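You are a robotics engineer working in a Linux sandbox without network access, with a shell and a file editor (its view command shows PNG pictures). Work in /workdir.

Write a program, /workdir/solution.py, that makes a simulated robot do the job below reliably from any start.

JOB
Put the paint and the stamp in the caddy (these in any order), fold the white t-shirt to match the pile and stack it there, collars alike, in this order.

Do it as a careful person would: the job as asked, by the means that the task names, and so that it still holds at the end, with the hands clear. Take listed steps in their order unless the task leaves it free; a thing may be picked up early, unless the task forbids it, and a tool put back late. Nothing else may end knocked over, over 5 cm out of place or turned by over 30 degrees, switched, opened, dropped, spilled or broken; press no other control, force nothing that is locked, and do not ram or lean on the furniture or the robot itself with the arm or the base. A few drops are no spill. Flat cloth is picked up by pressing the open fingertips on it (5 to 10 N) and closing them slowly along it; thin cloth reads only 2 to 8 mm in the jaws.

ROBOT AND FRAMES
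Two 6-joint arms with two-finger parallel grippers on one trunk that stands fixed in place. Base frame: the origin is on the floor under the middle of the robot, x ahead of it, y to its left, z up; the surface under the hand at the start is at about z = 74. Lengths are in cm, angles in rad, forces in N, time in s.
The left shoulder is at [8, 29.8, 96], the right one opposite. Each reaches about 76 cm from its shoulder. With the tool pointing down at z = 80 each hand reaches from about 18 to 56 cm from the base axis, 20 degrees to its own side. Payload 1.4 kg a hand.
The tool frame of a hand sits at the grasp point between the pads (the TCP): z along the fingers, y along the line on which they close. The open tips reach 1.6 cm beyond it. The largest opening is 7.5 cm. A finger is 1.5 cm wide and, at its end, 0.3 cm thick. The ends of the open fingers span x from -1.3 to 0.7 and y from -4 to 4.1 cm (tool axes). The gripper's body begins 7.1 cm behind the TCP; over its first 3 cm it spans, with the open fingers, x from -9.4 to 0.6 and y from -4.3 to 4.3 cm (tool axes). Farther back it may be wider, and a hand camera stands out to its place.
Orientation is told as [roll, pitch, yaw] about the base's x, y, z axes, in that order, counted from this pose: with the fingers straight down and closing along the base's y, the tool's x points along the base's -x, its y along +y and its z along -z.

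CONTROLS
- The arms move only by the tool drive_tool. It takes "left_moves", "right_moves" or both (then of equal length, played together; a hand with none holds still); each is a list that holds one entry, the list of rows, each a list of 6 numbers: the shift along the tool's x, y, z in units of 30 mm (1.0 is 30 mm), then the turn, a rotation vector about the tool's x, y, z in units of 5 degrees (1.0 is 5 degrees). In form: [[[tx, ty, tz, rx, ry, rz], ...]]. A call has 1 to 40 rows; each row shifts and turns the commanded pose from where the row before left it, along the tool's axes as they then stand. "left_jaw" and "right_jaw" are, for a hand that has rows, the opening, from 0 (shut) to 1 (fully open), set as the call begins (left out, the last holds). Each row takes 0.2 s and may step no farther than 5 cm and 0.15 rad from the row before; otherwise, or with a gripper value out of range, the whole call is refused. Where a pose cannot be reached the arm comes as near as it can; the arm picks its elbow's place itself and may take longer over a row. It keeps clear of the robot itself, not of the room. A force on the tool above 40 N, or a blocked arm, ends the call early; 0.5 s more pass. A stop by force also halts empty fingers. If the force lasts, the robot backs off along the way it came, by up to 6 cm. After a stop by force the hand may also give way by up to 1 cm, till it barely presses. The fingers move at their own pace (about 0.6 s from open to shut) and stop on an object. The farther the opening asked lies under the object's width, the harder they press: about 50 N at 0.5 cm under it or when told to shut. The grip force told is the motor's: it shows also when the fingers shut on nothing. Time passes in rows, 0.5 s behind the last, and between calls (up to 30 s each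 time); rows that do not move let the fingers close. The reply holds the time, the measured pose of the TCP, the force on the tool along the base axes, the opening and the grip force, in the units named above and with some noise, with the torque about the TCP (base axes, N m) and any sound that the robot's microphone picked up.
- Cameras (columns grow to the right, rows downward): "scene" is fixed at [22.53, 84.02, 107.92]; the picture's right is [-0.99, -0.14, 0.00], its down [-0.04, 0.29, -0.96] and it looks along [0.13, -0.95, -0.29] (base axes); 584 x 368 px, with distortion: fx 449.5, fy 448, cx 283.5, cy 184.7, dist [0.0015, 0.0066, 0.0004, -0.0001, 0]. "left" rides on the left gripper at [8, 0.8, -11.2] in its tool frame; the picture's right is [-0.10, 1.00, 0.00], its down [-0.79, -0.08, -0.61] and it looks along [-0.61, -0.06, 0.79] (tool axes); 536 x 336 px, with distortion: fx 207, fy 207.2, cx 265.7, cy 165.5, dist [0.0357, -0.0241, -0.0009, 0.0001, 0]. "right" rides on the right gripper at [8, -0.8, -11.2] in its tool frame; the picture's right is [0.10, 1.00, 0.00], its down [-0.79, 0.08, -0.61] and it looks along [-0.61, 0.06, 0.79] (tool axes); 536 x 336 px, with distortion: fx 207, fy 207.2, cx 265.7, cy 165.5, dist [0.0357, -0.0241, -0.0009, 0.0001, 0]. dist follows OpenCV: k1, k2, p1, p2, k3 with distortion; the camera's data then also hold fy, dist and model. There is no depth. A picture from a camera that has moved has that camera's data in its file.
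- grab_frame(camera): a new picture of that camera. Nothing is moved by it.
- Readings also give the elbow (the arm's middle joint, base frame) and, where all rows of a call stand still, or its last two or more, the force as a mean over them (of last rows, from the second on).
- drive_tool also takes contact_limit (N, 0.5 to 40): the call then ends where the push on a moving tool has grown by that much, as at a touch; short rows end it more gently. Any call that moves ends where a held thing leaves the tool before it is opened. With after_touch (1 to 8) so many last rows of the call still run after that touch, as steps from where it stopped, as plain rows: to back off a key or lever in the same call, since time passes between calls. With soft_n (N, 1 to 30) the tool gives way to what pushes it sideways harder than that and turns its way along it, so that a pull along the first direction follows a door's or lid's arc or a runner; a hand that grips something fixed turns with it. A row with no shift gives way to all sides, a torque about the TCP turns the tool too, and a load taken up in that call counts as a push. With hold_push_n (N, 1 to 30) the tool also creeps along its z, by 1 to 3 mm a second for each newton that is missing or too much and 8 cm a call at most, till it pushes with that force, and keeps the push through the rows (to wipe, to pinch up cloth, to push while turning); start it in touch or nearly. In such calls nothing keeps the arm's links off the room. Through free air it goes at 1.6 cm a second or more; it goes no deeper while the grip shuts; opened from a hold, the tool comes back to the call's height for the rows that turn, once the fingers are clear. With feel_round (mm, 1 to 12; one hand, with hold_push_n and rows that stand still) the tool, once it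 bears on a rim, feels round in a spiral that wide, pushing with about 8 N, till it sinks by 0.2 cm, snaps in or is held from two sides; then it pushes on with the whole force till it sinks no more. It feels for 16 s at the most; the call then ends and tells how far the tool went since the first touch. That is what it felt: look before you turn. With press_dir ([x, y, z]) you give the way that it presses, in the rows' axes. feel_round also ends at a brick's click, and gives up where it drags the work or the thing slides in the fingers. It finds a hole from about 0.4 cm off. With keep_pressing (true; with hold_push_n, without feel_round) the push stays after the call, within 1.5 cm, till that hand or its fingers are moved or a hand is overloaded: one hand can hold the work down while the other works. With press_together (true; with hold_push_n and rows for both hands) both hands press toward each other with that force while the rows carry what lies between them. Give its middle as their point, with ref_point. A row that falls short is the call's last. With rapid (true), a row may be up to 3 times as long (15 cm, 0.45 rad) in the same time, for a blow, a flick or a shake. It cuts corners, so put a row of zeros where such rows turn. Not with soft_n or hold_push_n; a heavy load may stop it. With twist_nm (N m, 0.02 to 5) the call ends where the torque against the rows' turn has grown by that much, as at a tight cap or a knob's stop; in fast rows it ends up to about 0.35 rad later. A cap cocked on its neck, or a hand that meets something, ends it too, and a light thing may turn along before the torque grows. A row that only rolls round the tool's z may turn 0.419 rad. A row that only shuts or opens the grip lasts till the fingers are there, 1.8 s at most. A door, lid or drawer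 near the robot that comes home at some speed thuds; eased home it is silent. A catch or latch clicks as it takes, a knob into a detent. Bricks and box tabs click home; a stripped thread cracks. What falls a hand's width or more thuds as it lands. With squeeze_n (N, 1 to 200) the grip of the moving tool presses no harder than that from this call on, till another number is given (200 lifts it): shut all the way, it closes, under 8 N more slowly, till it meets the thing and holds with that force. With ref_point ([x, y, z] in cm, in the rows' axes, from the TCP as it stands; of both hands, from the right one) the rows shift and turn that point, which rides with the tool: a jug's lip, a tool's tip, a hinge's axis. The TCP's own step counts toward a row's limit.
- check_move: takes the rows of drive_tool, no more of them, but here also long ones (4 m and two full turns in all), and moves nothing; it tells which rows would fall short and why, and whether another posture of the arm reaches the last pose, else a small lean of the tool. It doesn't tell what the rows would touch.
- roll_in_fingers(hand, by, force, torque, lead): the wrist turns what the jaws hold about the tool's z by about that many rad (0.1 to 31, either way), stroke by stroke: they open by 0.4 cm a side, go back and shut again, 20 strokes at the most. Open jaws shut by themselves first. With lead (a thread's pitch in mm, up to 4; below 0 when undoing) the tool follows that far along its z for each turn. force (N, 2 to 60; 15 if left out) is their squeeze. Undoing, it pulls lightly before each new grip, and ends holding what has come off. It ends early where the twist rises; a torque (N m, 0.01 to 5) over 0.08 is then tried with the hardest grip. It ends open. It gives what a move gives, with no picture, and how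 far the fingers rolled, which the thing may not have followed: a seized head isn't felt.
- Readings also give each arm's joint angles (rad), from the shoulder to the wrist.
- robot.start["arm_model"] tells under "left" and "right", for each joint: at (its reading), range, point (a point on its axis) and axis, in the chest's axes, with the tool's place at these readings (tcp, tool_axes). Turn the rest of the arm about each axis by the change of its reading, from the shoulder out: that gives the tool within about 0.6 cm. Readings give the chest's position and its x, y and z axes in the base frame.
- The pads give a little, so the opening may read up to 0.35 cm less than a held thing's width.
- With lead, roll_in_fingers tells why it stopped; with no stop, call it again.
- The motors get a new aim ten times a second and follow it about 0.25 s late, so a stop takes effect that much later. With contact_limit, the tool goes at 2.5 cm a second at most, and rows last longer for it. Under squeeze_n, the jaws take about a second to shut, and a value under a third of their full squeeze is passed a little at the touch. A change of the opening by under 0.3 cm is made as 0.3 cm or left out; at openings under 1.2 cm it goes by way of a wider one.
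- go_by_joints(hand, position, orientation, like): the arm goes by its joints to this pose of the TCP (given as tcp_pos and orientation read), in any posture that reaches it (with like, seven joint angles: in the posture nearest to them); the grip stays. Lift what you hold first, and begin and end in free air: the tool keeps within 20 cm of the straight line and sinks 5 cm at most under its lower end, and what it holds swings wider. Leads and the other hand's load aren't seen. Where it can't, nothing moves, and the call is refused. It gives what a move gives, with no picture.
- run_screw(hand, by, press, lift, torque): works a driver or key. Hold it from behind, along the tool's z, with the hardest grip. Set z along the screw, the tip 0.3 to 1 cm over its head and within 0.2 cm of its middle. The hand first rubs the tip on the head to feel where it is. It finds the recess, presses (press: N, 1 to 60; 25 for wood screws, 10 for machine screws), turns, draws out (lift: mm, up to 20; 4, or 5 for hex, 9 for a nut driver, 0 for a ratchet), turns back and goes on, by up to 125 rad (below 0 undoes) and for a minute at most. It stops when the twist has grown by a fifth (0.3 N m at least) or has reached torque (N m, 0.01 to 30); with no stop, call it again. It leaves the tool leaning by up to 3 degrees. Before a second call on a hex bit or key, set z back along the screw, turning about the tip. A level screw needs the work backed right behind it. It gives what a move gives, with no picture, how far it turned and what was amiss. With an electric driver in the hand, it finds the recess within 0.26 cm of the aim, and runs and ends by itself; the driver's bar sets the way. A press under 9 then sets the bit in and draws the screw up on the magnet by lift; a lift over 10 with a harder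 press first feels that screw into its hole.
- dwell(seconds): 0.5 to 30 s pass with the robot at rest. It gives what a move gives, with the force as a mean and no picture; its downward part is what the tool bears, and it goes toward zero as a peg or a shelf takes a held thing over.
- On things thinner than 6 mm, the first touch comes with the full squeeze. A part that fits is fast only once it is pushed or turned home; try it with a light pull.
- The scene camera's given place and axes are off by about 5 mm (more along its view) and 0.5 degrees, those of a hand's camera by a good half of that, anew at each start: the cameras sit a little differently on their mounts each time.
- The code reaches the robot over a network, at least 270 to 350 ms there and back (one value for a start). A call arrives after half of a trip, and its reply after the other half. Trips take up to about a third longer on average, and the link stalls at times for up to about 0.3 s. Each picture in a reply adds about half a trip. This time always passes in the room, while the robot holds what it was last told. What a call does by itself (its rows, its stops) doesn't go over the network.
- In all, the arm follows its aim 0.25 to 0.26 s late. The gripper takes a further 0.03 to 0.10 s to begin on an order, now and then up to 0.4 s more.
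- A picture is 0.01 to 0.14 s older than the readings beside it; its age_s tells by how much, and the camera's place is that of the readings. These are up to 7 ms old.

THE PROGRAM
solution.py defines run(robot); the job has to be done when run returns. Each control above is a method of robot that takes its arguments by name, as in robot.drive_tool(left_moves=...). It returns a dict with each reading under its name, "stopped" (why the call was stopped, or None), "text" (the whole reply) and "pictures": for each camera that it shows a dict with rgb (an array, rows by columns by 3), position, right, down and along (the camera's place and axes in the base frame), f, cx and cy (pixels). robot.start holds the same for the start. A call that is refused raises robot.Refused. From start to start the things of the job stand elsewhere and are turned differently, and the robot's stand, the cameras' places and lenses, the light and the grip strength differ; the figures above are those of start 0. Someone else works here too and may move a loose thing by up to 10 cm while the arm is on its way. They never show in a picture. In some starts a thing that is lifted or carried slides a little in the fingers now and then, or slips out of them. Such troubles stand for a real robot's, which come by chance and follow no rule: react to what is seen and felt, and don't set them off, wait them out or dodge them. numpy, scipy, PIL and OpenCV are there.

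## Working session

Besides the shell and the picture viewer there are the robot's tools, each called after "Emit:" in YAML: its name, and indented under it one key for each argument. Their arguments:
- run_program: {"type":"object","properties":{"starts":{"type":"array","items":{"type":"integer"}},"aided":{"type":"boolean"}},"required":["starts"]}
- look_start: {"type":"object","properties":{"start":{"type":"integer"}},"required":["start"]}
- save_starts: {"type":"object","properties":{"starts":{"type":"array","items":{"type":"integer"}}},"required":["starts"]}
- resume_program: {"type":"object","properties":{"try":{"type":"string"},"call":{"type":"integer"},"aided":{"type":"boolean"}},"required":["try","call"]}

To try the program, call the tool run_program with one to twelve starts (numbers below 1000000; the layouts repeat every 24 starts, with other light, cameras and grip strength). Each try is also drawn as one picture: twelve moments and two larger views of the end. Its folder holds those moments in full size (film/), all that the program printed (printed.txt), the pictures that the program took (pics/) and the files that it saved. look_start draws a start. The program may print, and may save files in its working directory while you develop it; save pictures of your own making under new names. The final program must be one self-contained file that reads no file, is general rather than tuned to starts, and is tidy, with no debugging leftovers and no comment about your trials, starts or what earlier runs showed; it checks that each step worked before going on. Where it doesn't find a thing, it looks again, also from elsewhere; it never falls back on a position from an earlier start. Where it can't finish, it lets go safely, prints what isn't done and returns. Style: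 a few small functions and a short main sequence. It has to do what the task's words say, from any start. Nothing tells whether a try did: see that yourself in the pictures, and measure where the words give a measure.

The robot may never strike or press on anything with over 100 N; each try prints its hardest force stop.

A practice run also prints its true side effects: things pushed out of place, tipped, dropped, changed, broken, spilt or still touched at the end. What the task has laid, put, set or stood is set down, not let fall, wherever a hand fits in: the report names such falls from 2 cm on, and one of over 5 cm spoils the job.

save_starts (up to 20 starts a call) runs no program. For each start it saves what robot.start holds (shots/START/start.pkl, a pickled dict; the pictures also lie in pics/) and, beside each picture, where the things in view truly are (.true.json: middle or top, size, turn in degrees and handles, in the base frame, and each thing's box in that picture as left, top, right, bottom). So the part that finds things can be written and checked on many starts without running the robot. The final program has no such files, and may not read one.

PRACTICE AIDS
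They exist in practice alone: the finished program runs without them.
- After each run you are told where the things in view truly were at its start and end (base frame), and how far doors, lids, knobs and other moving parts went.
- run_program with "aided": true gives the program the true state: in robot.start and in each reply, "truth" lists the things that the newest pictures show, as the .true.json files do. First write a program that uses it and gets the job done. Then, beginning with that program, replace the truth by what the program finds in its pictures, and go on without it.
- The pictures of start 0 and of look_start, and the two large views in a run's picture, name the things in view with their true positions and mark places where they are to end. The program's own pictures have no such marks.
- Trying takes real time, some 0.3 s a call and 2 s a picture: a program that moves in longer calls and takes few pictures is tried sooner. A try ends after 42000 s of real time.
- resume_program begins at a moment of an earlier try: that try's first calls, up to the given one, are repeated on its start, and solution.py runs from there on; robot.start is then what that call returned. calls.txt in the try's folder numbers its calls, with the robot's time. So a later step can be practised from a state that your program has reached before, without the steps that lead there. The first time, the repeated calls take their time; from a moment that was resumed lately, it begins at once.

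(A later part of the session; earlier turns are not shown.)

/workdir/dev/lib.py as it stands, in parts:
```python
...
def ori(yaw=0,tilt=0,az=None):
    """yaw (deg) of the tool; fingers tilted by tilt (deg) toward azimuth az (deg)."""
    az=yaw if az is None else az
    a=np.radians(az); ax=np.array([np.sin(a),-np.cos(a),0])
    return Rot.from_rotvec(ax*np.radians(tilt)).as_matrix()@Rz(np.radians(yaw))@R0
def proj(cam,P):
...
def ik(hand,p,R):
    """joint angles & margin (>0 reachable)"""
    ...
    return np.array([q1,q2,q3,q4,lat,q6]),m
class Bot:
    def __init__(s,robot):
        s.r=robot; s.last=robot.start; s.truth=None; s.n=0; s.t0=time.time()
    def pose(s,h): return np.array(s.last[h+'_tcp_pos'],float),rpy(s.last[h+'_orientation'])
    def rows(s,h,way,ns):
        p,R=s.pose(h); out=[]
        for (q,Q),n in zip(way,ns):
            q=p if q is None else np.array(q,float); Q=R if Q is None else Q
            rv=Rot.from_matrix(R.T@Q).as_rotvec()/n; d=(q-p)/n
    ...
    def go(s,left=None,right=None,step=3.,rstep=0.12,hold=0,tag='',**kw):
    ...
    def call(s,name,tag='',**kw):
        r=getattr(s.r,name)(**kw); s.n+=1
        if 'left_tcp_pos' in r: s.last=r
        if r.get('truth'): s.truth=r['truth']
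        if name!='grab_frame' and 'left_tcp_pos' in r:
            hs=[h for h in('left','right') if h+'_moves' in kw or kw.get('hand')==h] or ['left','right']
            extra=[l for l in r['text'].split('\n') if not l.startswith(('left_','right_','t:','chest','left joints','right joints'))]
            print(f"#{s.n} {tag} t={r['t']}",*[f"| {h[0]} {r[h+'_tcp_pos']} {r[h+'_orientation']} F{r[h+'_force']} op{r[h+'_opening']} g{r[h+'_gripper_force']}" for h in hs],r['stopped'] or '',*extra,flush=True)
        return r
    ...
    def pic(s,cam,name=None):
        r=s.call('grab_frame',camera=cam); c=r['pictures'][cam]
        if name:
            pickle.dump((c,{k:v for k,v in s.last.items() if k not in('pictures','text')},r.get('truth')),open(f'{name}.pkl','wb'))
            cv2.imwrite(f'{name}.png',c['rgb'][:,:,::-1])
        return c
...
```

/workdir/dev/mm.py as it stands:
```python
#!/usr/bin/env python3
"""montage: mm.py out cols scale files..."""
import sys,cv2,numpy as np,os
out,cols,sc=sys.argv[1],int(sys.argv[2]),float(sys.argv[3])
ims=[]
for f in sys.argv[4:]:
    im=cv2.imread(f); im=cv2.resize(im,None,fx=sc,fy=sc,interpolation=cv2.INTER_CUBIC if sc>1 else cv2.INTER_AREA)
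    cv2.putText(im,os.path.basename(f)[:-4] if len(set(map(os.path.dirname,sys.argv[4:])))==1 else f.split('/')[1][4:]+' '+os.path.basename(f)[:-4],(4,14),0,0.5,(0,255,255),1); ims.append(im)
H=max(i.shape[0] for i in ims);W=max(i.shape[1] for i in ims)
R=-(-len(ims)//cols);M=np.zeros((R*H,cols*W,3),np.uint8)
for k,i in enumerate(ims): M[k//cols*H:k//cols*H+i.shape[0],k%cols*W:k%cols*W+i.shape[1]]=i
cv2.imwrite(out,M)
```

View /workdir/dev/v.png

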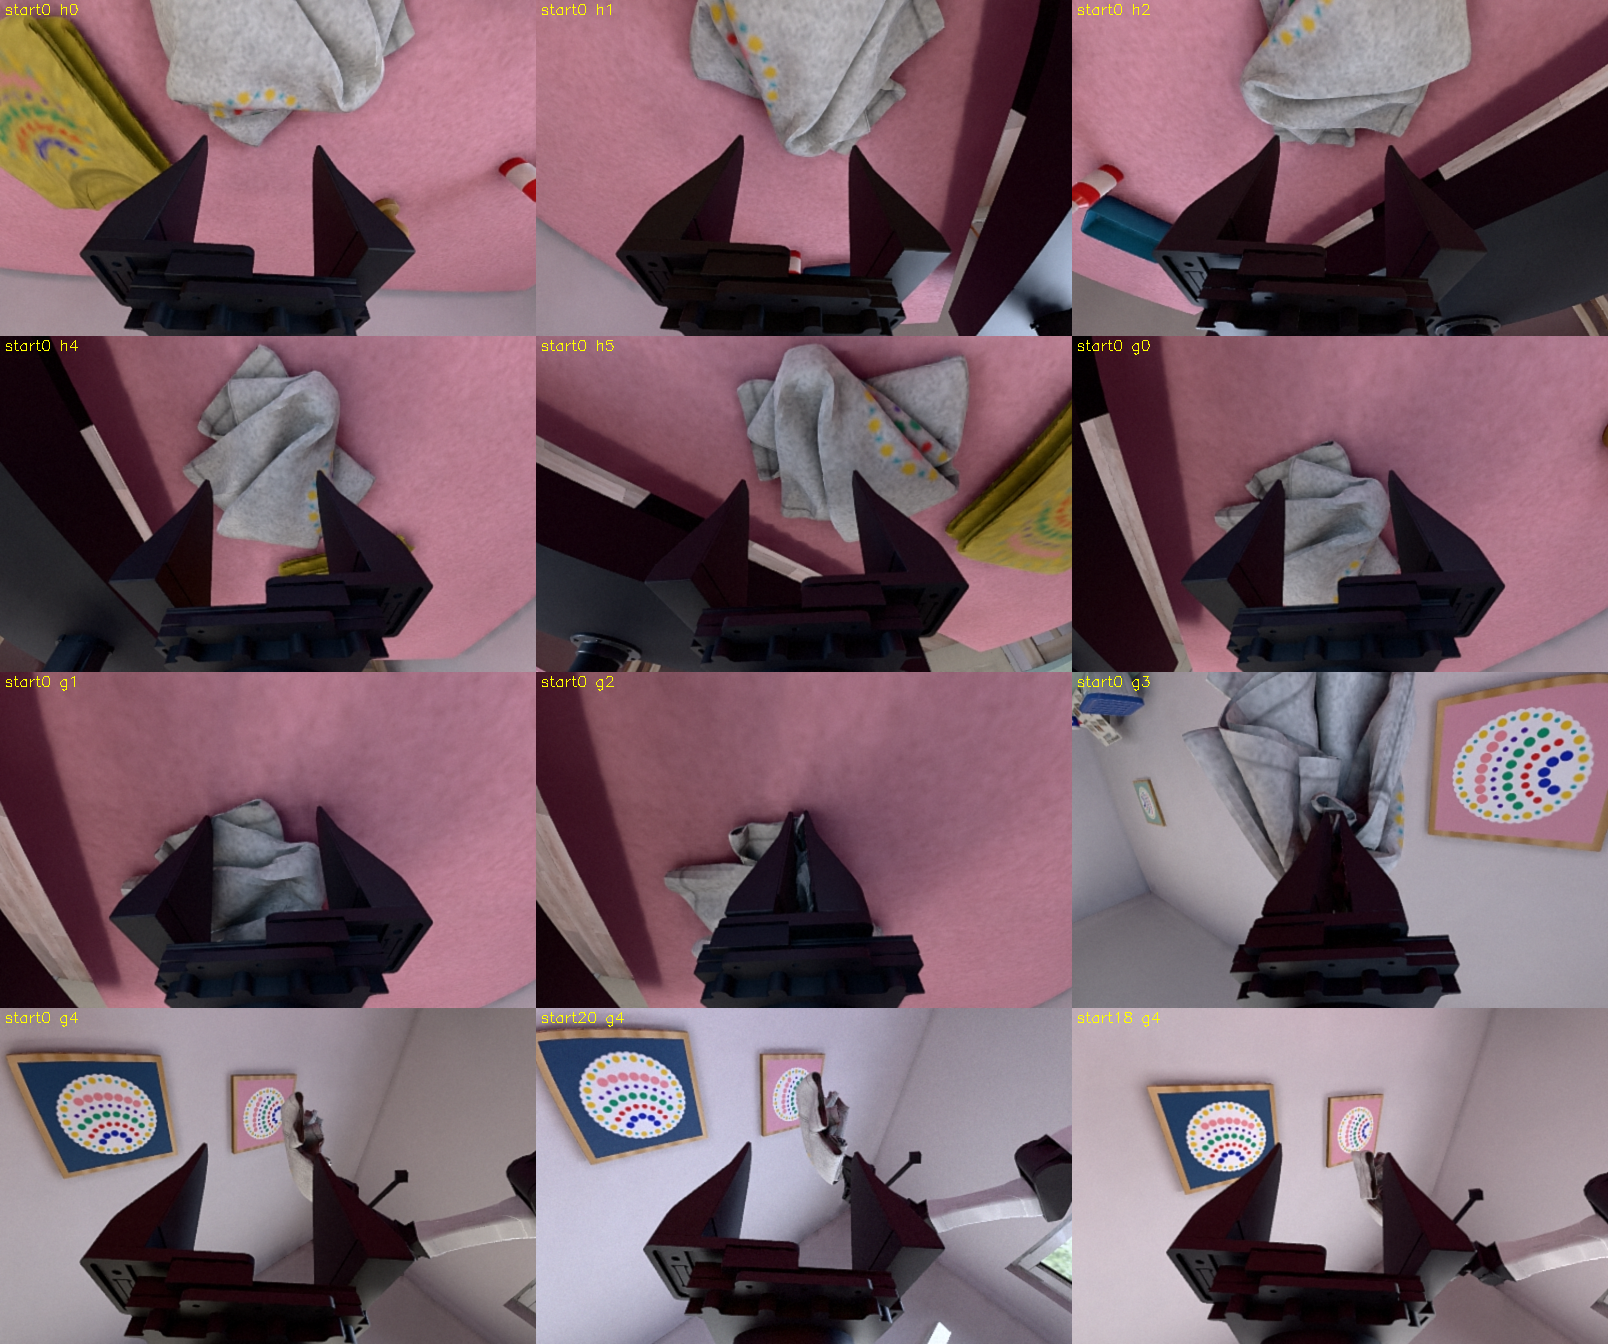

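```bash
cd /workdir; python3 - <<'E'
s=open('dev/lib.py').read()
s=s.replace("class Bot:","""_log=None
def print(*a,**k):
    global _log
    import builtins
    if _log is None: _log=open('log.txt','a')
    k.pop('flush',None); builtins.print(*a,**k,file=_log,flush=True)
class Bot:""")
s=s.replace("r['stopped'] or '',*extra","*[e[:150] for e in extra]")
open('dev/lib.py','w').write(s)
E
cat > solution.py <<'E'
import sys; sys.path.insert(0,'/workdir/dev')
from lib import *
def run(robot):
    b=Bot(robot); b.truth=robot.start['truth']; print('begin',time.strftime('%X'))
    rng=np.random.default_rng(1)
    park={'left':([22,52,98],ori(45,10)),'right':([22,-52,98],ori(-45,10))}
    b.pic('scene','s0')
    for h,o,sg in(('left','right',1),('right','left',-1)):
        b.go(**{o:park[o]},step=4.5,rstep=0.14)
        k=0
        for az,r in [(20,30),(0,32),(0,45),(-20,52),(-20,35),(-40,35),(-40,50),(-55,45),(-55,38),(-30,42),(-10,40),(10,48),(-35,58),(-45,42),(-25,30),(0,30)]:
            a=np.radians(az*sg)
            for t in range(500):
                p=np.array([6+r*np.cos(a),30*sg+r*np.sin(a),rng.uniform(87,106)])
                R=ori(az*sg+rng.uniform(-80,80)*(k%2),rng.uniform(-20,25),az*sg)
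                if ik(h,p,R)[1]>0.06: break
            else: continue
            b.go(**{h:(p,R)},step=4.5,rstep=0.14,hold=1); b.pic(h,f'{h}{k:02d}'); k+=1
        b.go(**{h:park[h]},step=4.5,rstep=0.14)
    b.pic('scene','s1')
    print('end',time.strftime('%X'))
E
```

```text
(no output)
```

Emit:
run_program:
  starts: [0,1,4,17,18,19]
  aided: true

```text
start 0: the program ran to its end; ended at 98 s after 66 calls; force stops 0; side effects: none; picture: runs/007_start0/film.png
truly, at the start (base frame, cm): paint middle [44.8, 23.9, 78.7], turned 163.0 degrees; caddy top [38.0, 33.5, 74.4], turned -90.0 degrees; stamp middle [54.6, 10.1, 77.1], turned -127.0 degrees; white t-shirt middle [32.8, -11.3, 76.2], its own corners (two of the hem, then the upper outer ends) [[27.3, -12.0, 74.3], [33.4, -10.9, 74.2], [34.0, -18.2, 74.1], [32.2, 1.0, 74.2]], the middle of its top edge [38.3, -9.4, 74.2], 22% lying open; caddy middle [38.0, 33.5, 75.7], turned -90.0 degrees; folded yellow t-shirt middle [44.7, -33.7, 77.1], turned -68.0 degrees; folded yellow t-shirt middle [45.6, -32.9, 75.0], turned -71.0 degrees
truly, at the end (base frame, cm): paint middle [44.8, 23.9, 78.7], turned 163.0 degrees; caddy top [38.0, 33.5, 74.4], turned -90.0 degrees; stamp middle [54.6, 10.1, 77.1], turned -127.0 degrees; white t-shirt middle [32.8, -11.3, 76.2], its own corners (two of the hem, then the upper outer ends) [[27.3, -12.0, 74.3], [33.4, -10.9, 74.2], [34.0, -18.2, 74.1], [32.2, 1.0, 74.2]], the middle of its top edge [38.3, -9.4, 74.2], 22% lying open; caddy middle [38.0, 33.5, 75.7], turned -90.0 degrees; folded yellow t-shirt middle [44.7, -33.7, 77.1], turned -68.0 degrees; folded yellow t-shirt middle [45.6, -32.9, 75.0], turned -71.0 degrees

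start 1: the program ran to its end; ended at 97 s after 66 calls; force stops 0; side effects: none; picture: runs/007_start1/film.png
truly, at the start (base frame, cm): paint middle [33.7, 7.1, 78.7], turned 104.0 degrees; caddy top [46.5, 12.5, 74.4], turned -142.0 degrees; stamp middle [40.6, -0.2, 77.1], turned -137.0 degrees; white t-shirt middle [50.5, -17.7, 76.2], its own corners (two of the hem, then the upper outer ends) [[45.5, -20.1, 74.3], [50.9, -17.1, 74.2], [53.9, -23.8, 74.1], [45.9, -6.3, 74.2]], the middle of its top edge [55.0, -14.1, 74.2], 22% lying open; caddy middle [46.5, 12.5, 75.7], turned -142.0 degrees
truly, at the end (base frame, cm): paint middle [33.7, 7.1, 78.7], turned 104.0 degrees; caddy top [46.5, 12.5, 74.4], turned -142.0 degrees; stamp middle [40.6, -0.2, 77.1], turned -137.0 degrees; white t-shirt middle [50.5, -17.7, 76.2], its own corners (two of the hem, then the upper outer ends) [[45.5, -20.1, 74.3], [50.9, -17.1, 74.2], [53.9, -23.8, 74.1], [45.9, -6.3, 74.2]], the middle of its top edge [55.0, -14.1, 74.2], 22% lying open; folded yellow t-shirt middle [51.6, -58.9, 77.1], turned -71.0 degrees; folded yellow t-shirt middle [52.5, -57.9, 75.0], turned -74.0 degrees

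start 4: the program ran to its end; ended at 94 s after 66 calls; force stops 0; side effects: none; picture: runs/007_start4/film.png
truly, at the start (base frame, cm): paint middle [43.5, 14.0, 78.7], turned 117.0 degrees; caddy top [56.0, 10.3, 74.4], turned -37.0 degrees; stamp middle [25.8, 8.7, 77.1], turned -156.0 degrees; white t-shirt middle [46.7, -10.8, 76.2], its own corners (two of the hem, then the upper outer ends) [[41.7, -13.2, 74.3], [47.1, -10.2, 74.2], [50.0, -17.0, 74.1], [42.2, 0.6, 74.2]], the middle of its top edge [51.2, -7.3, 74.2], 22% lying open; caddy middle [56.0, 10.3, 75.7], turned -37.0 degrees; folded yellow t-shirt middle [53.0, -40.6, 77.1], turned -56.0 degrees; folded yellow t-shirt middle [53.5, -40.1, 75.0], turned -59.0 degrees
truly, at the end (base frame, cm): paint middle [43.5, 14.0, 78.7], turned 117.0 degrees; caddy top [56.0, 10.3, 74.4], turned -37.0 degrees; stamp middle [25.8, 8.7, 77.1], turned -156.0 degrees; white t-shirt middle [46.7, -10.8, 76.2], its own corners (two of the hem, then the upper outer ends) [[41.7, -13.2, 74.3], [47.1, -10.2, 74.2], [50.0, -17.0, 74.1], [42.2, 0.6, 74.2]], the middle of its top edge [51.2, -7.3, 74.2], 22% lying open; folded yellow t-shirt middle [53.0, -40.6, 77.1], turned -56.0 degrees; folded yellow t-shirt middle [53.5, -40.1, 75.0], turned -59.0 degrees

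start 17: the program ran to its end; ended at 98 s after 66 calls; force stops 0; side effects: none; picture: runs/007_start17/film.png
truly, at the start (base frame, cm): paint middle [26.2, 1.0, 78.7], turned 172.0 degrees; caddy top [23.8, 14.6, 74.4], turned -68.0 degrees; stamp middle [41.1, 1.3, 77.1], turned 92.0 degrees; white t-shirt middle [41.1, -14.0, 76.2], its own corners (two of the hem, then the upper outer ends) [[35.7, -15.5, 74.3], [41.6, -13.5, 74.2], [43.3, -20.7, 74.1], [38.7, -2.0, 74.2]], the middle of its top edge [46.2, -11.3, 74.2], 22% lying open; caddy middle [23.8, 14.6, 75.7], turned -68.0 degrees; folded yellow t-shirt middle [46.3, -43.4, 77.1], turned -60.0 degrees; folded yellow t-shirt middle [46.9, -42.9, 75.0], turned -62.0 degrees
truly, at the end (base frame, cm): paint middle [26.2, 1.0, 78.7], turned 172.0 degrees; stamp middle [41.1, 1.3, 77.1], turned 92.0 degrees; white t-shirt middle [41.1, -14.0, 76.2], its own corners (two of the hem, then the upper outer ends) [[35.7, -15.5, 74.3], [41.6, -13.5, 74.2], [43.3, -20.7, 74.1], [38.7, -2.0, 74.2]], the middle of its top edge [46.2, -11.3, 74.2], 22% lying open; folded yellow t-shirt middle [46.3, -43.4, 77.1], turned -60.0 degrees; folded yellow t-shirt middle [46.9, -42.9, 75.0], turned -62.0 degrees; caddy middle [23.8, 14.6, 75.7], turned -68.0 degrees

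start 18: the program ran to its end; ended at 99 s after 66 calls; force stops 0; side effects: none; picture: runs/007_start18/film.png
truly, at the start (base frame, cm): paint middle [23.2, 18.1, 78.7], turned 2.0 degrees; caddy top [41.9, 23.6, 74.4], turned -175.0 degrees; stamp middle [27.4, 25.4, 77.1], turned -175.0 degrees; white t-shirt middle [37.0, -1.7, 76.2], its own corners (two of the hem, then the upper outer ends) [[32.0, -4.1, 74.3], [37.4, -1.1, 74.2], [40.3, -7.8, 74.1], [32.4, 9.7, 74.2]], the middle of its top edge [41.5, 1.9, 74.2], 22% lying open; caddy middle [41.9, 23.6, 75.7], turned -175.0 degrees; folded yellow t-shirt middle [46.9, -21.7, 77.1], turned -106.0 degrees; folded yellow t-shirt middle [47.8, -21.6, 75.0], turned -109.0 degrees
truly, at the end (base frame, cm): paint middle [23.2, 18.1, 78.7], turned 2.0 degrees; caddy top [41.9, 23.6, 74.4], turned -175.0 degrees; stamp middle [27.4, 25.4, 77.1], turned -175.0 degrees; white t-shirt middle [37.0, -1.7, 76.2], its own corners (two of the hem, then the upper outer ends) [[32.0, -4.1, 74.3], [37.4, -1.1, 74.2], [40.3, -7.8, 74.1], [32.4, 9.7, 74.2]], the middle of its top edge [41.5, 1.9, 74.2], 22% lying open; caddy middle [41.9, 23.6, 75.7], turned -175.0 degrees; folded yellow t-shirt middle [46.9, -21.7, 77.1], turned -106.0 degrees; folded yellow t-shirt middle [47.8, -21.6, 75.0], turned -109.0 degrees

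start 19: the program ran to its end; ended at 100 s after 66 calls; force stops 0; side effects: none; picture: runs/007_start19/film.png
truly, at the start (base frame, cm): paint middle [34.2, 38.6, 78.7], turned -176.0 degrees; caddy top [43.9, 32.5, 74.4], turned 24.0 degrees; stamp middle [29.2, 11.8, 77.1], turned 91.0 degrees; white t-shirt middle [50.4, 3.7, 76.2], its own corners (two of the hem, then the upper outer ends) [[46.2, 0.0, 74.3], [50.6, 4.3, 74.2], [55.3, -1.3, 74.1], [42.9, 13.4, 74.2]], the middle of its top edge [53.7, 8.3, 74.2], 22% lying open; folded yellow t-shirt middle [47.0, -21.1, 77.1], turned -73.0 degrees; folded yellow t-shirt middle [47.9, -20.0, 75.0], turned -75.0 degrees; caddy middle [43.9, 32.5, 75.7], turned 24.0 degrees
truly, at the end (base frame, cm): paint middle [34.2, 38.6, 78.7], turned -176.0 degrees; caddy top [43.9, 32.5, 74.4], turned 24.0 degrees; stamp middle [29.2, 11.8, 77.1], turned 91.0 degrees; white t-shirt middle [50.4, 3.7, 76.2], its own corners (two of the hem, then the upper outer ends) [[46.2, 0.0, 74.3], [50.6, 4.3, 74.2], [55.3, -1.3, 74.1], [42.9, 13.4, 74.2]], the middle of its top edge [53.7, 8.3, 74.2], 22% lying open; caddy middle [43.9, 32.5, 75.7], turned 24.0 degrees; folded yellow t-shirt middle [47.0, -21.1, 77.1], turned -73.0 degrees
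```

```bash
cd /workdir; grep -E '^(begin|end) ' runs/007*/log.txt; R=runs/007_start0; dev/mm.py dev/v.png 4 0.7 $R/left*.png
```

```text
runs/007_start0/log.txt:begin 21:36:29
runs/007_start0/log.txt:end 21:38:09
runs/007_start1/log.txt:begin 21:36:29
runs/007_start1/log.txt:end 21:38:09
runs/007_start17/log.txt:begin 21:36:30
runs/007_start17/log.txt:end 21:38:11
runs/007_start18/log.txt:begin 21:36:29
runs/007_start18/log.txt:end 21:38:15
runs/007_start19/log.txt:begin 21:36:30
runs/007_start19/log.txt:end 21:38:13
runs/007_start4/log.txt:begin 21:36:29
runs/007_start4/log.txt:end 21:38:06
```

View /workdir/dev/v.png

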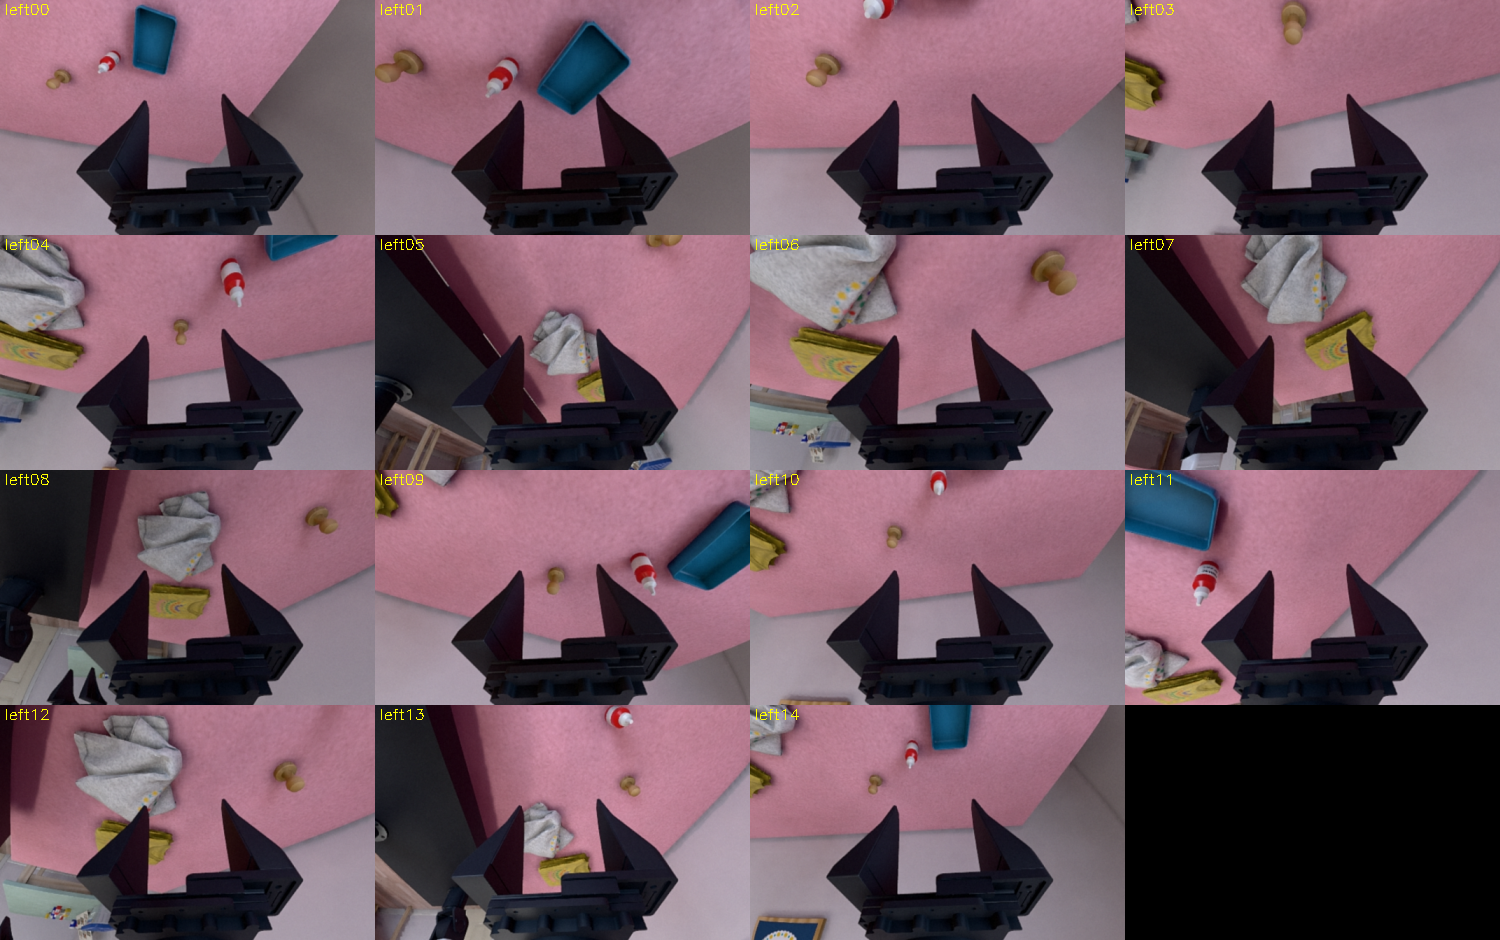

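```bash
cd /workdir/dev; cat > tex.py <<'E'
import sys
from lib import *
from builtins import print
S=5.
xs=np.arange(75,15,-1/S);ys=np.arange(60,-30,-1/S)
X,Y=np.meshgrid(xs,ys,indexing='ij');P=np.stack([X,Y,0*X+74],-1)
out=[]
for r,k in [(0,0),(0,1),(0,4),(0,10),(1,0),(1,4)]:
    c,_,_=pickle.load(open(f'../runs/007_start{r}/left{k:02d}.pkl','rb'))
    u,v=proj(c,P)
    g=np.log(c['rgb'].astype('f4').mean(-1)+5)
    im=cv2.remap(g,u.astype('f4'),v.astype('f4'),cv2.INTER_CUBIC)
    hp=cv2.GaussianBlur(im,(0,0),1)-cv2.GaussianBlur(im,(0,0),4)
    out.append(np.clip(128+hp*4000,0,255).astype('u1'))
cv2.imwrite('v.png',np.vstack([np.hstack(out[:3]),np.hstack(out[3:])]))
E
python3 tex.py
```

```text
(no output)
```

View /workdir/dev/v.png

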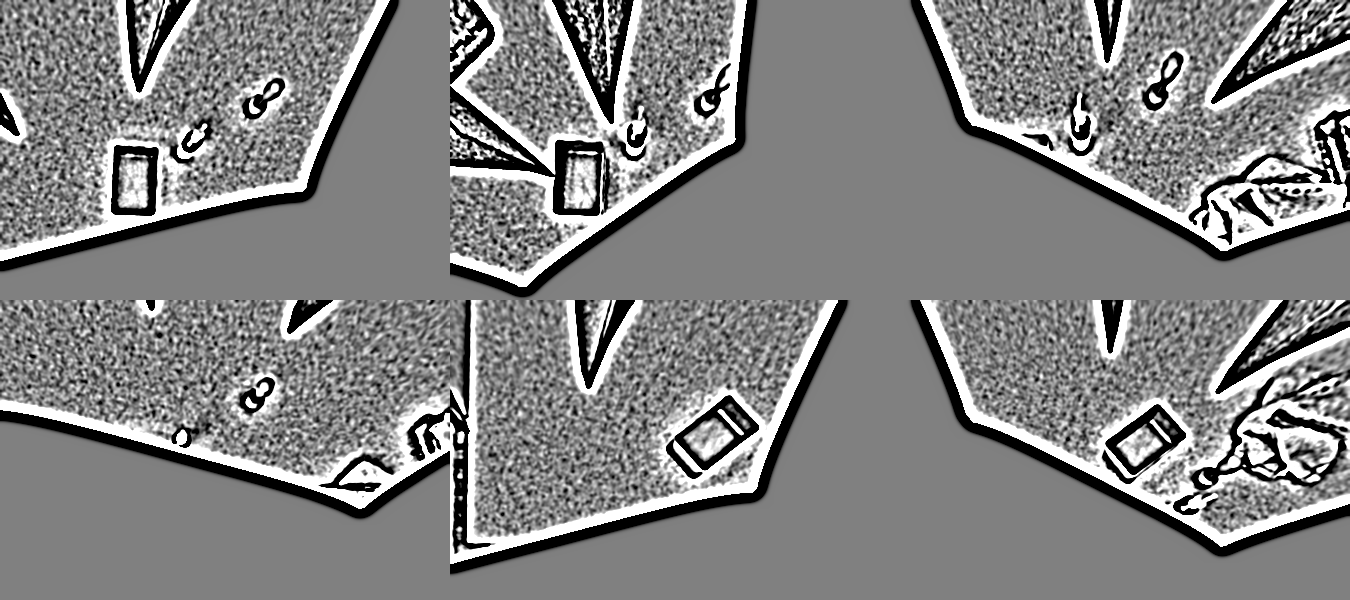

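```bash
cd /workdir/dev; cat > ba.py <<'E'
import sys,glob
from lib import *
from builtins import print
from scipy.optimize import least_squares
from scipy.sparse import lil_matrix
S=4.
xs=np.arange(80,12,-1/S);ys=np.arange(70,-80,-1/S)
X,Y=np.meshgrid(xs,ys,indexing='ij');P=np.stack([X,Y,0*X+74],-1)
def pinkmask(rgb):
    f=cv2.GaussianBlur(rgb.astype('f4')+4,(0,0),1.2); a=np.log(f[...,0]/f[...,1]); b=np.log(f[...,2]/f[...,1])
    top=np.s_[:130]
    ok=(a[top]>0.15)&(f[top].mean(-1)>60)
    ma,mb=np.median(a[top][ok]),np.median(b[top][ok])
    return (abs(a-ma)<0.13)&(abs(b-mb)<0.09)&(f.mean(-1)>55)
def rect(c):
    u,v=proj(c,P);u=u.astype('f4');v=v.astype('f4')
    g=np.log(c['rgb'].astype('f4').mean(-1)+5)
    m=cv2.erode(pinkmask(c['rgb']).astype('u1'),np.ones((5,5)),borderValue=0)
    m=cv2.remap(m,u,v,cv2.INTER_NEAREST).astype('f4')
    d=P-c['position']; m*=(np.linalg.norm(d,axis=-1)<2.2*(c['position'][2]-74))
    im=cv2.remap(g,u,v,cv2.INTER_CUBIC)
    lo=cv2.GaussianBlur(im*m,(0,0),3)/(cv2.GaussianBlur(m,(0,0),3)+1e-4)
    hp=cv2.GaussianBlur((im-lo)*m,(0,0),0.7)
    sd=np.sqrt(cv2.GaussianBlur(hp*hp,(0,0),6)/(cv2.GaussianBlur(m,(0,0),6)+1e-3))+1e-3
    return (hp/sd*m).astype('f4'),m
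def match(A,B,h=12,r=22,st=14):
    (a,ma),(b,mb)=A,B; out=[]
    fa=cv2.blur(ma,(2*h+1,2*h+1)); fb=cv2.blur(mb,(2*h+1,2*h+1))
    for i in range(h,a.shape[0]-h,st):
        for j in range(h,a.shape[1]-h,st):
            if fa[i,j]<0.95 or fb[i,j]<0.6: continue
            i0,j0=max(0,i-h-r),max(0,j-h-r)
            w=cv2.matchTemplate(b[i0:i+h+r+1,j0:j+h+r+1],a[i-h:i+h+1,j-h:j+h+1],cv2.TM_CCORR)/(2*h+1)**2
            _,pk,_,(x,y)=cv2.minMaxLoc(w)
            if 0<x<w.shape[1]-1 and 0<y<w.shape[0]-1:
                dx=(w[y,x+1]-w[y,x-1])/(2*(2*pk-w[y,x+1]-w[y,x-1])); dy=(w[y+1,x]-w[y-1,x])/(2*(2*pk-w[y+1,x]-w[y-1,x]))
                out.append([i,j,i0+h+y+dy,j0+h+x+dx,pk])
    return np.array(out).reshape(-1,5)
def W(ij): return np.stack([xs[0]-ij[:,0]/S,ys[0]-ij[:,1]/S,0*ij[:,0]+74],-1)
def ground(Rc,pc,rays):
    d=np.einsum('nij,nj->ni',Rc,rays); return pc[:,:2]+d[:,:2]*((74-pc[:,2])/d[:,2])[:,None]
def cR(c): return np.stack([c['right'],c['down'],c['along']],1)
def pairs(cams,verbose=False):
    RR=[rect(c) for c in cams]; M=[]
    for i in range(len(cams)):
        for j in range(i):
            if (RR[i][1]*RR[j][1]).sum()<100*S*S: continue
            m=match(RR[i],RR[j])
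            if len(m)<6: continue
            H,inl=cv2.findHomography(m[:,:2],m[:,2:4],cv2.RANSAC,1.2)
            if H is None: continue
            inl=inl[:,0]>0
            if verbose: print(i,j,len(m),inl.sum(),np.median(m[inl,4]).round(2),np.median(m[~inl,4]).round(2) if (~inl).any() else 0)
            if inl.sum()>=9:
                m=m[inl]
                ra=(W(m[:,:2])-cams[i]['position'])@cR(cams[i]); rb=(W(m[:,2:4])-cams[j]['position'])@cR(cams[j])
                M+=[[i,j,*p,*q] for p,q in zip(ra,rb)]
    return np.array(M)
if __name__=='__main__':
    for r in sys.argv[1:]:
        fs=sorted(glob.glob(f'../runs/007_start{r}/left*.pkl'))+sorted(glob.glob(f'../runs/007_start{r}/right*.pkl'))
        D=[pickle.load(open(f,'rb')) for f in fs]; cams=[d[0] for d in D]
        t=time.time(); M=pairs(cams,len(sys.argv)==2); print(r,len(M),time.time()-t,np.bincount(M[:,:2].astype(int).ravel()))
        pickle.dump((fs,M),open(f'M{r}.pkl','wb'))
E
python3 ba.py 0 | (head -30; tail -3); python3 ba.py 1 4 17 18 19
```

```text
1 0 72 72 0.63 0
2 0 94 94 0.6 0
2 1 50 50 0.6 0
3 0 58 58 0.58 0
3 1 23 23 0.6 0
3 2 59 59 0.59 0
4 0 68 68 0.59 0
4 1 44 44 0.59 0
4 2 66 66 0.6 0
4 3 37 37 0.59 0
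5 0 42 42 0.58 0
5 2 27 27 0.59 0
5 3 64 64 0.63 0
5 4 43 43 0.57 0
6 0 30 29 0.53 0.22
6 1 9 9 0.55 0
6 2 25 24 0.57 0.24
6 3 56 56 0.58 0
6 4 35 35 0.54 0
6 5 47 47 0.62 0
7 3 31 31 0.58 0
7 4 10 9 0.51 0.29
7 5 59 59 0.59 0
7 6 31 31 0.57 0
8 0 54 54 0.55 0
8 1 11 11 0.54 0
8 2 39 39 0.57 0
8 3 52 52 0.59 0
8 4 40 40 0.55 0
8 5 57 57 0.6 0
1 12551 2.4576029777526855 [1031  786 1033 1016  903  811  842  507  901 1063 1543  814  831 1078 1579  510  460  991  900  424 1049 1107  788  597  731  533  260  551  892  571]
4 9609 3.259155511856079 [ 752  486  529  477  653  884  419  537  749  715  815  748  645  927 1017  515  531  708  668  417  823  793  661  534  654  305  151  539  884  682]
17 11061 6.149328708648682 [1256  841  965  770  939  626  580  259  672 1235 1316  775  777  904 1415  319  403  549  523  424  908 1054  833  527  700  471  143  688  895  355]
18 7886 4.8425514698028564 [ 914  669  902  715  746  489  435  250  494  745 1261  473  568  725 1255  351  411  625  486  164  410  416  198  163    0  479  289  281  350  508]
19 8463 1.921006202697754 [656 473 584 592 654 597 372 401 466 611 938 628 526 868 923 391 548 811 745 381 705 529 412 329 420 408 304 298 837 519]
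```

```bash
cd /workdir/dev; cat > ba2.py <<'E'
from ba import *
def fk(hand,q):
    """q: q1,q2,q3,q4,lat,q6 in my convention"""
    b=np.array([6,30 if hand=='left' else -30,96.])
    fore=q[1]+q[2]-0.2403; ph=np.pi-(q[3]+fore+0.2403)
    r=2+26.4*np.sin(q[1])+25.22*np.sin(fore)+7.39*np.sin(ph); h=26.4*np.cos(q[1])+25.22*np.cos(fore)-7.39*np.cos(ph)
    ex=np.array([-np.cos(ph),0,-np.sin(ph)]); e3=np.array([np.sin(ph),0,-np.cos(ph)]); ey=np.array([0,1.,0])
    z=np.cos(q[4])*e3+np.sin(q[4])*ey; y=np.cos(q[4])*ey-np.sin(q[4])*e3
    M=np.stack([np.cos(q[5])*ex-np.sin(q[5])*y,np.sin(q[5])*ex+np.cos(q[5])*y,z],1)
    R=Rz(q[0])@M
    return b+Rz(q[0])@np.array([r,0,h])-R@np.array([-4.39,0,-16.65]),R
def load(r):
    fs,M=pickle.load(open(f'M{r}.pkl','rb'))
    D=[pickle.load(open(f,'rb')) for f in fs]; cams=[d[0] for d in D]
    hands=['left' if 'left' in f else 'right' for f in fs]
    T=[(np.array(d[1][h+'_tcp_pos']),rpy(d[1][h+'_orientation'])) for d,h in zip(D,hands)]
    M=M[np.random.default_rng(0).random(len(M))<0.3]
    return cams,hands,T,M
def resid(Rs,ps,M):
    i,j=M[:,0].astype(int),M[:,1].astype(int)
    return (ground(Rs[i],ps[i],M[:,2:5])-ground(Rs[j],ps[j],M[:,5:8])).ravel()
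if __name__=='__main__':
  for r in sys.argv[1:]:
    cams,hands,T,M=load(r); n=len(cams)
    R_=np.array([cR(c) for c in cams]); p_=np.array([c['position'] for c in cams]); tcp=np.array([t[0] for t in T]); TR=np.array([t[1] for t in T])
    def poses(x):
        x=x.reshape(n,6); dR=Rot.from_rotvec(x[:,:3]).as_matrix()
        return dR@R_, tcp+x[:,3:]+np.einsum('nij,nj->ni',dR,p_-tcp)
    def f(x):
        Rs,ps=poses(x); sc=np.mean(p_[:,2]-74)/np.mean(ps[:,2]-74)
        return np.r_[resid(Rs,ps,M)*sc/0.05,(x.reshape(n,6)/[.1,.1,.1,1,1,1]).ravel()]
    s=least_squares(f,np.zeros(6*n),loss='soft_l1',max_nfev=25)
    x=s.x.reshape(n,6); print('start',r,'rms',np.sqrt(np.mean(resid(*poses(s.x),M)**2)), 'before',np.sqrt(np.mean(resid(R_,p_,M)**2)))
    pickle.dump(poses(s.x),open(f'P{r}.pkl','wb'))
    if r==sys.argv[1]:
      for k in range(n):
        q=ik(hands[k],*T[k])[0]
        q2=ik(hands[k],tcp[k]+x[k,3:],Rot.from_rotvec(x[k,:3]).as_matrix()@TR[k])[0]
        print(hands[k][0],q,'rot tool',np.degrees(TR[k].T@x[k,:3]).round(1),'dp',x[k,3:].round(1),'dq',np.degrees(q2-q).round(1))
E
python3 ba2.py 1 0 4 17 19
```

```text
start 1 rms 0.15046674487614378 before 2.007937186462313
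l [0.35 0.21 1.38 1.47 0.01 0.01] rot tool [-1.7 -4.1  1.1] dp [-0.2  1.2 -0.1] dq [ 1.  -3.6  4.4 -4.9  1.6 -2.2]
l [ 0.09  0.31  1.88  0.87 -0.01  0.61] rot tool [ 0.7 -4.3  1.1] dp [-0.2  0.7 -0. ] dq [ 0.2 -3.8  4.7 -4.8  1.9 -1.4]
l [0.   0.68 1.19 1.04 0.   0.02] rot tool [-1.9 -4.   1. ] dp [-0.2  0.4  0.1] dq [-0.3 -4.7  7.6 -6.9  2.  -0.8]
l [-0.36  0.78  0.98  0.97 -0.01 -0.04] rot tool [-2.3 -3.8  1.1] dp [-0.2 -0.1  0.3] dq [-1.  -5.2  9.3 -8.   2.6 -0.2]
l [-0.35  0.13  1.94  0.66  0.   -0.01] rot tool [-1.9 -3.9  1.2] dp [0.  0.3 0.4] dq [-0.6 -3.6  4.1 -4.4  2.1 -0.7]
l [-0.8   0.25  1.57  1.17  0.01 -0.96] rot tool [-4.6 -0.4  1.1] dp [ 0.1 -0.6  0.2] dq [-1.8 -2.6  3.4 -4.7  2.7  0.6]
l [-0.7   0.82  1.06  0.95 -0.   -0.01] rot tool [-2.1 -3.6  1.5] dp [-0.3 -0.4  0.1] dq [-1.5 -4.1  7.6 -7.1  2.6 -0.2]
l [-1.02  0.58  1.08  1.18  0.02 -0.6 ] rot tool [-4.  -1.7  1.2] dp [-0.4 -0.8  0.2] dq [-2.  -2.8  4.8 -5.6  3.   0.6]
l [-0.96  0.36  1.44  1.1   0.01 -0.01] rot tool [-2.5 -3.7  1.6] dp [-0.5 -0.6  0. ] dq [-2.4 -2.9  4.3 -5.   3.1  0.6]
l [-0.44  0.53  1.47  0.96 -0.02  0.81] rot tool [ 1.1 -4.2  1.4] dp [-0.4 -0.2 -0. ] dq [-1.5 -3.9  6.  -5.7  2.6 -0. ]
l [-0.18  0.44  1.14  1.29  0.    0.01] rot tool [-2.  -4.   1.1] dp [-0.   0.2  0.2] dq [-0.7 -4.6  6.6 -6.1  2.2 -0.5]
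l [ 0.08  0.6   1.32  0.88  0.02 -1.08] rot tool [-4.4 -0.5  0.9] dp [0.1 0.2 0.7] dq [-0.4 -3.7  5.6 -5.9  1.8 -0.7]
l [-0.79  0.54  1.35  1.03 -0.   -0.01] rot tool [-2.4 -3.7  1.3] dp [-0.2 -0.3 -0. ] dq [-1.5 -3.5  5.6 -5.9  2.8  0.1]
l [-0.55  0.13  1.61  1.29  0.01 -0.82] rot tool [-4.5 -1.2  1.3] dp [ 0.2 -0.3  0.2] dq [-1.6 -3.1  3.4 -4.4  2.4  0.1]
l [ 0.    0.01  1.54  1.28  0.   -0.01] rot tool [-1.8 -4.1  1.2] dp [-0.   0.6  0.2] dq [-0.  -3.8  3.9 -4.1  1.7 -1.2]
r [-0.35  0.48  1.5   1.35  0.    0.  ] rot tool [1.5 0.2 0.6] dp [-0.2 -0.3 -0.3] dq [ 0.1  0.   0.7 -0.5 -1.5 -0.6]
r [-0.13  0.19  1.75  1.11  0.02 -0.96] rot tool [ 1.6 -1.3  0.7] dp [-0.3 -0.3 -0.3] dq [ 0.3 -0.1  0.6  0.2 -2.  -1. ]
r [ 0.01  0.49  1.13  1.1  -0.02 -0.01] rot tool [2.  0.6 0.6] dp [-0.  -0.2 -0.1] dq [ 0.4  0.7 -0.9  0.9 -2.2 -1. ]
r [ 0.29  0.76  0.98  0.99  0.03 -0.7 ] rot tool [ 2.1 -0.9  0.3] dp [ 0.3 -0.2 -0.6] dq [ 0.4  1.2 -1.2  0.7 -2.4 -0.7]
r [ 0.35  0.29  1.87  0.72  0.01 -0.01] rot tool [2.  0.6 0.7] dp [ 0.2 -0.1 -0.3] dq [ 0.6  1.1 -0.6  0.2 -2.1 -1.2]
r [ 0.74  0.31  1.37  1.3  -0.01  0.24] rot tool [1.8 1.4 0.5] dp [ 0.3  0.3 -0.2] dq [ 0.9  1.9 -1.9  1.  -2.2 -1.5]
r [ 0.7   0.69  1.14  0.9  -0.    0.01] rot tool [2.2 1.  0.2] dp [ 0.3  0.3 -0.5] dq [ 0.8  2.3 -2.9  1.6 -2.5 -0.9]
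r [ 0.86  0.47  1.48  0.82  0.03 -0.99] rot tool [ 2.3 -1.8  0.3] dp [ 0.7 -0.1 -1. ] dq [ 0.3  1.8 -1.   0.2 -2.9 -0.6]
r [ 0.96  0.46  1.56  0.95  0.01 -0.01] rot tool [2.4 1.  0.7] dp [ 0.5  0.3 -0.6] dq [ 0.6  2.5 -2.2  0.7 -2.5 -1.3]
r [ 0.5   0.79  1.1   1.23 -0.01 -0.16] rot tool [2.2 0.2 0.6] dp [ 0.3  0.  -0.5] dq [ 0.6  1.5 -1.4  0.5 -2.2 -1.1]
r [ 0.18  0.72  1.18  1.25 -0.01 -0.01] rot tool [2.  0.6 0.5] dp [ 0.1 -0.1 -0.3] dq [ 0.6  1.  -0.8  0.4 -1.9 -1.1]
r [-0.24  0.64  1.33  0.83  0.03 -0.73] rot tool [ 2.2 -0.6  0.5] dp [-0.2 -0.2 -0.3] dq [ 0.4  0.7 -0.9  1.2 -2.1 -0.8]
r [ 0.78  0.45  1.56  0.78 -0.   -0.  ] rot tool [2.2 0.9 0.4] dp [ 0.4  0.2 -0.5] dq [ 0.7  2.1 -2.   0.9 -2.4 -1.1]
r [ 0.57  0.05  1.79  1.12 -0.03  0.86] rot tool [0.6 2.  0.3] dp [ 0.   0.4 -0.1] dq [ 1.6  1.4 -1.   0.5 -2.2 -2. ]
r [-0.01  0.53  1.46  1.41 -0.01  0.01] rot tool [1.8 0.2 0.5] dp [-0.  -0.1 -0.3] dq [ 0.6  0.2  0.4 -0.4 -1.6 -1.1]
start 0 rms 0.04211850765121497 before 1.1813212168833787
start 4 rms 0.22277129112389848 before 1.6790194182493228
start 17 rms 0.2639179804634265 before 2.166451122933212
start 19 rms 0.24360294853677353 before 1.8872864577439568
```

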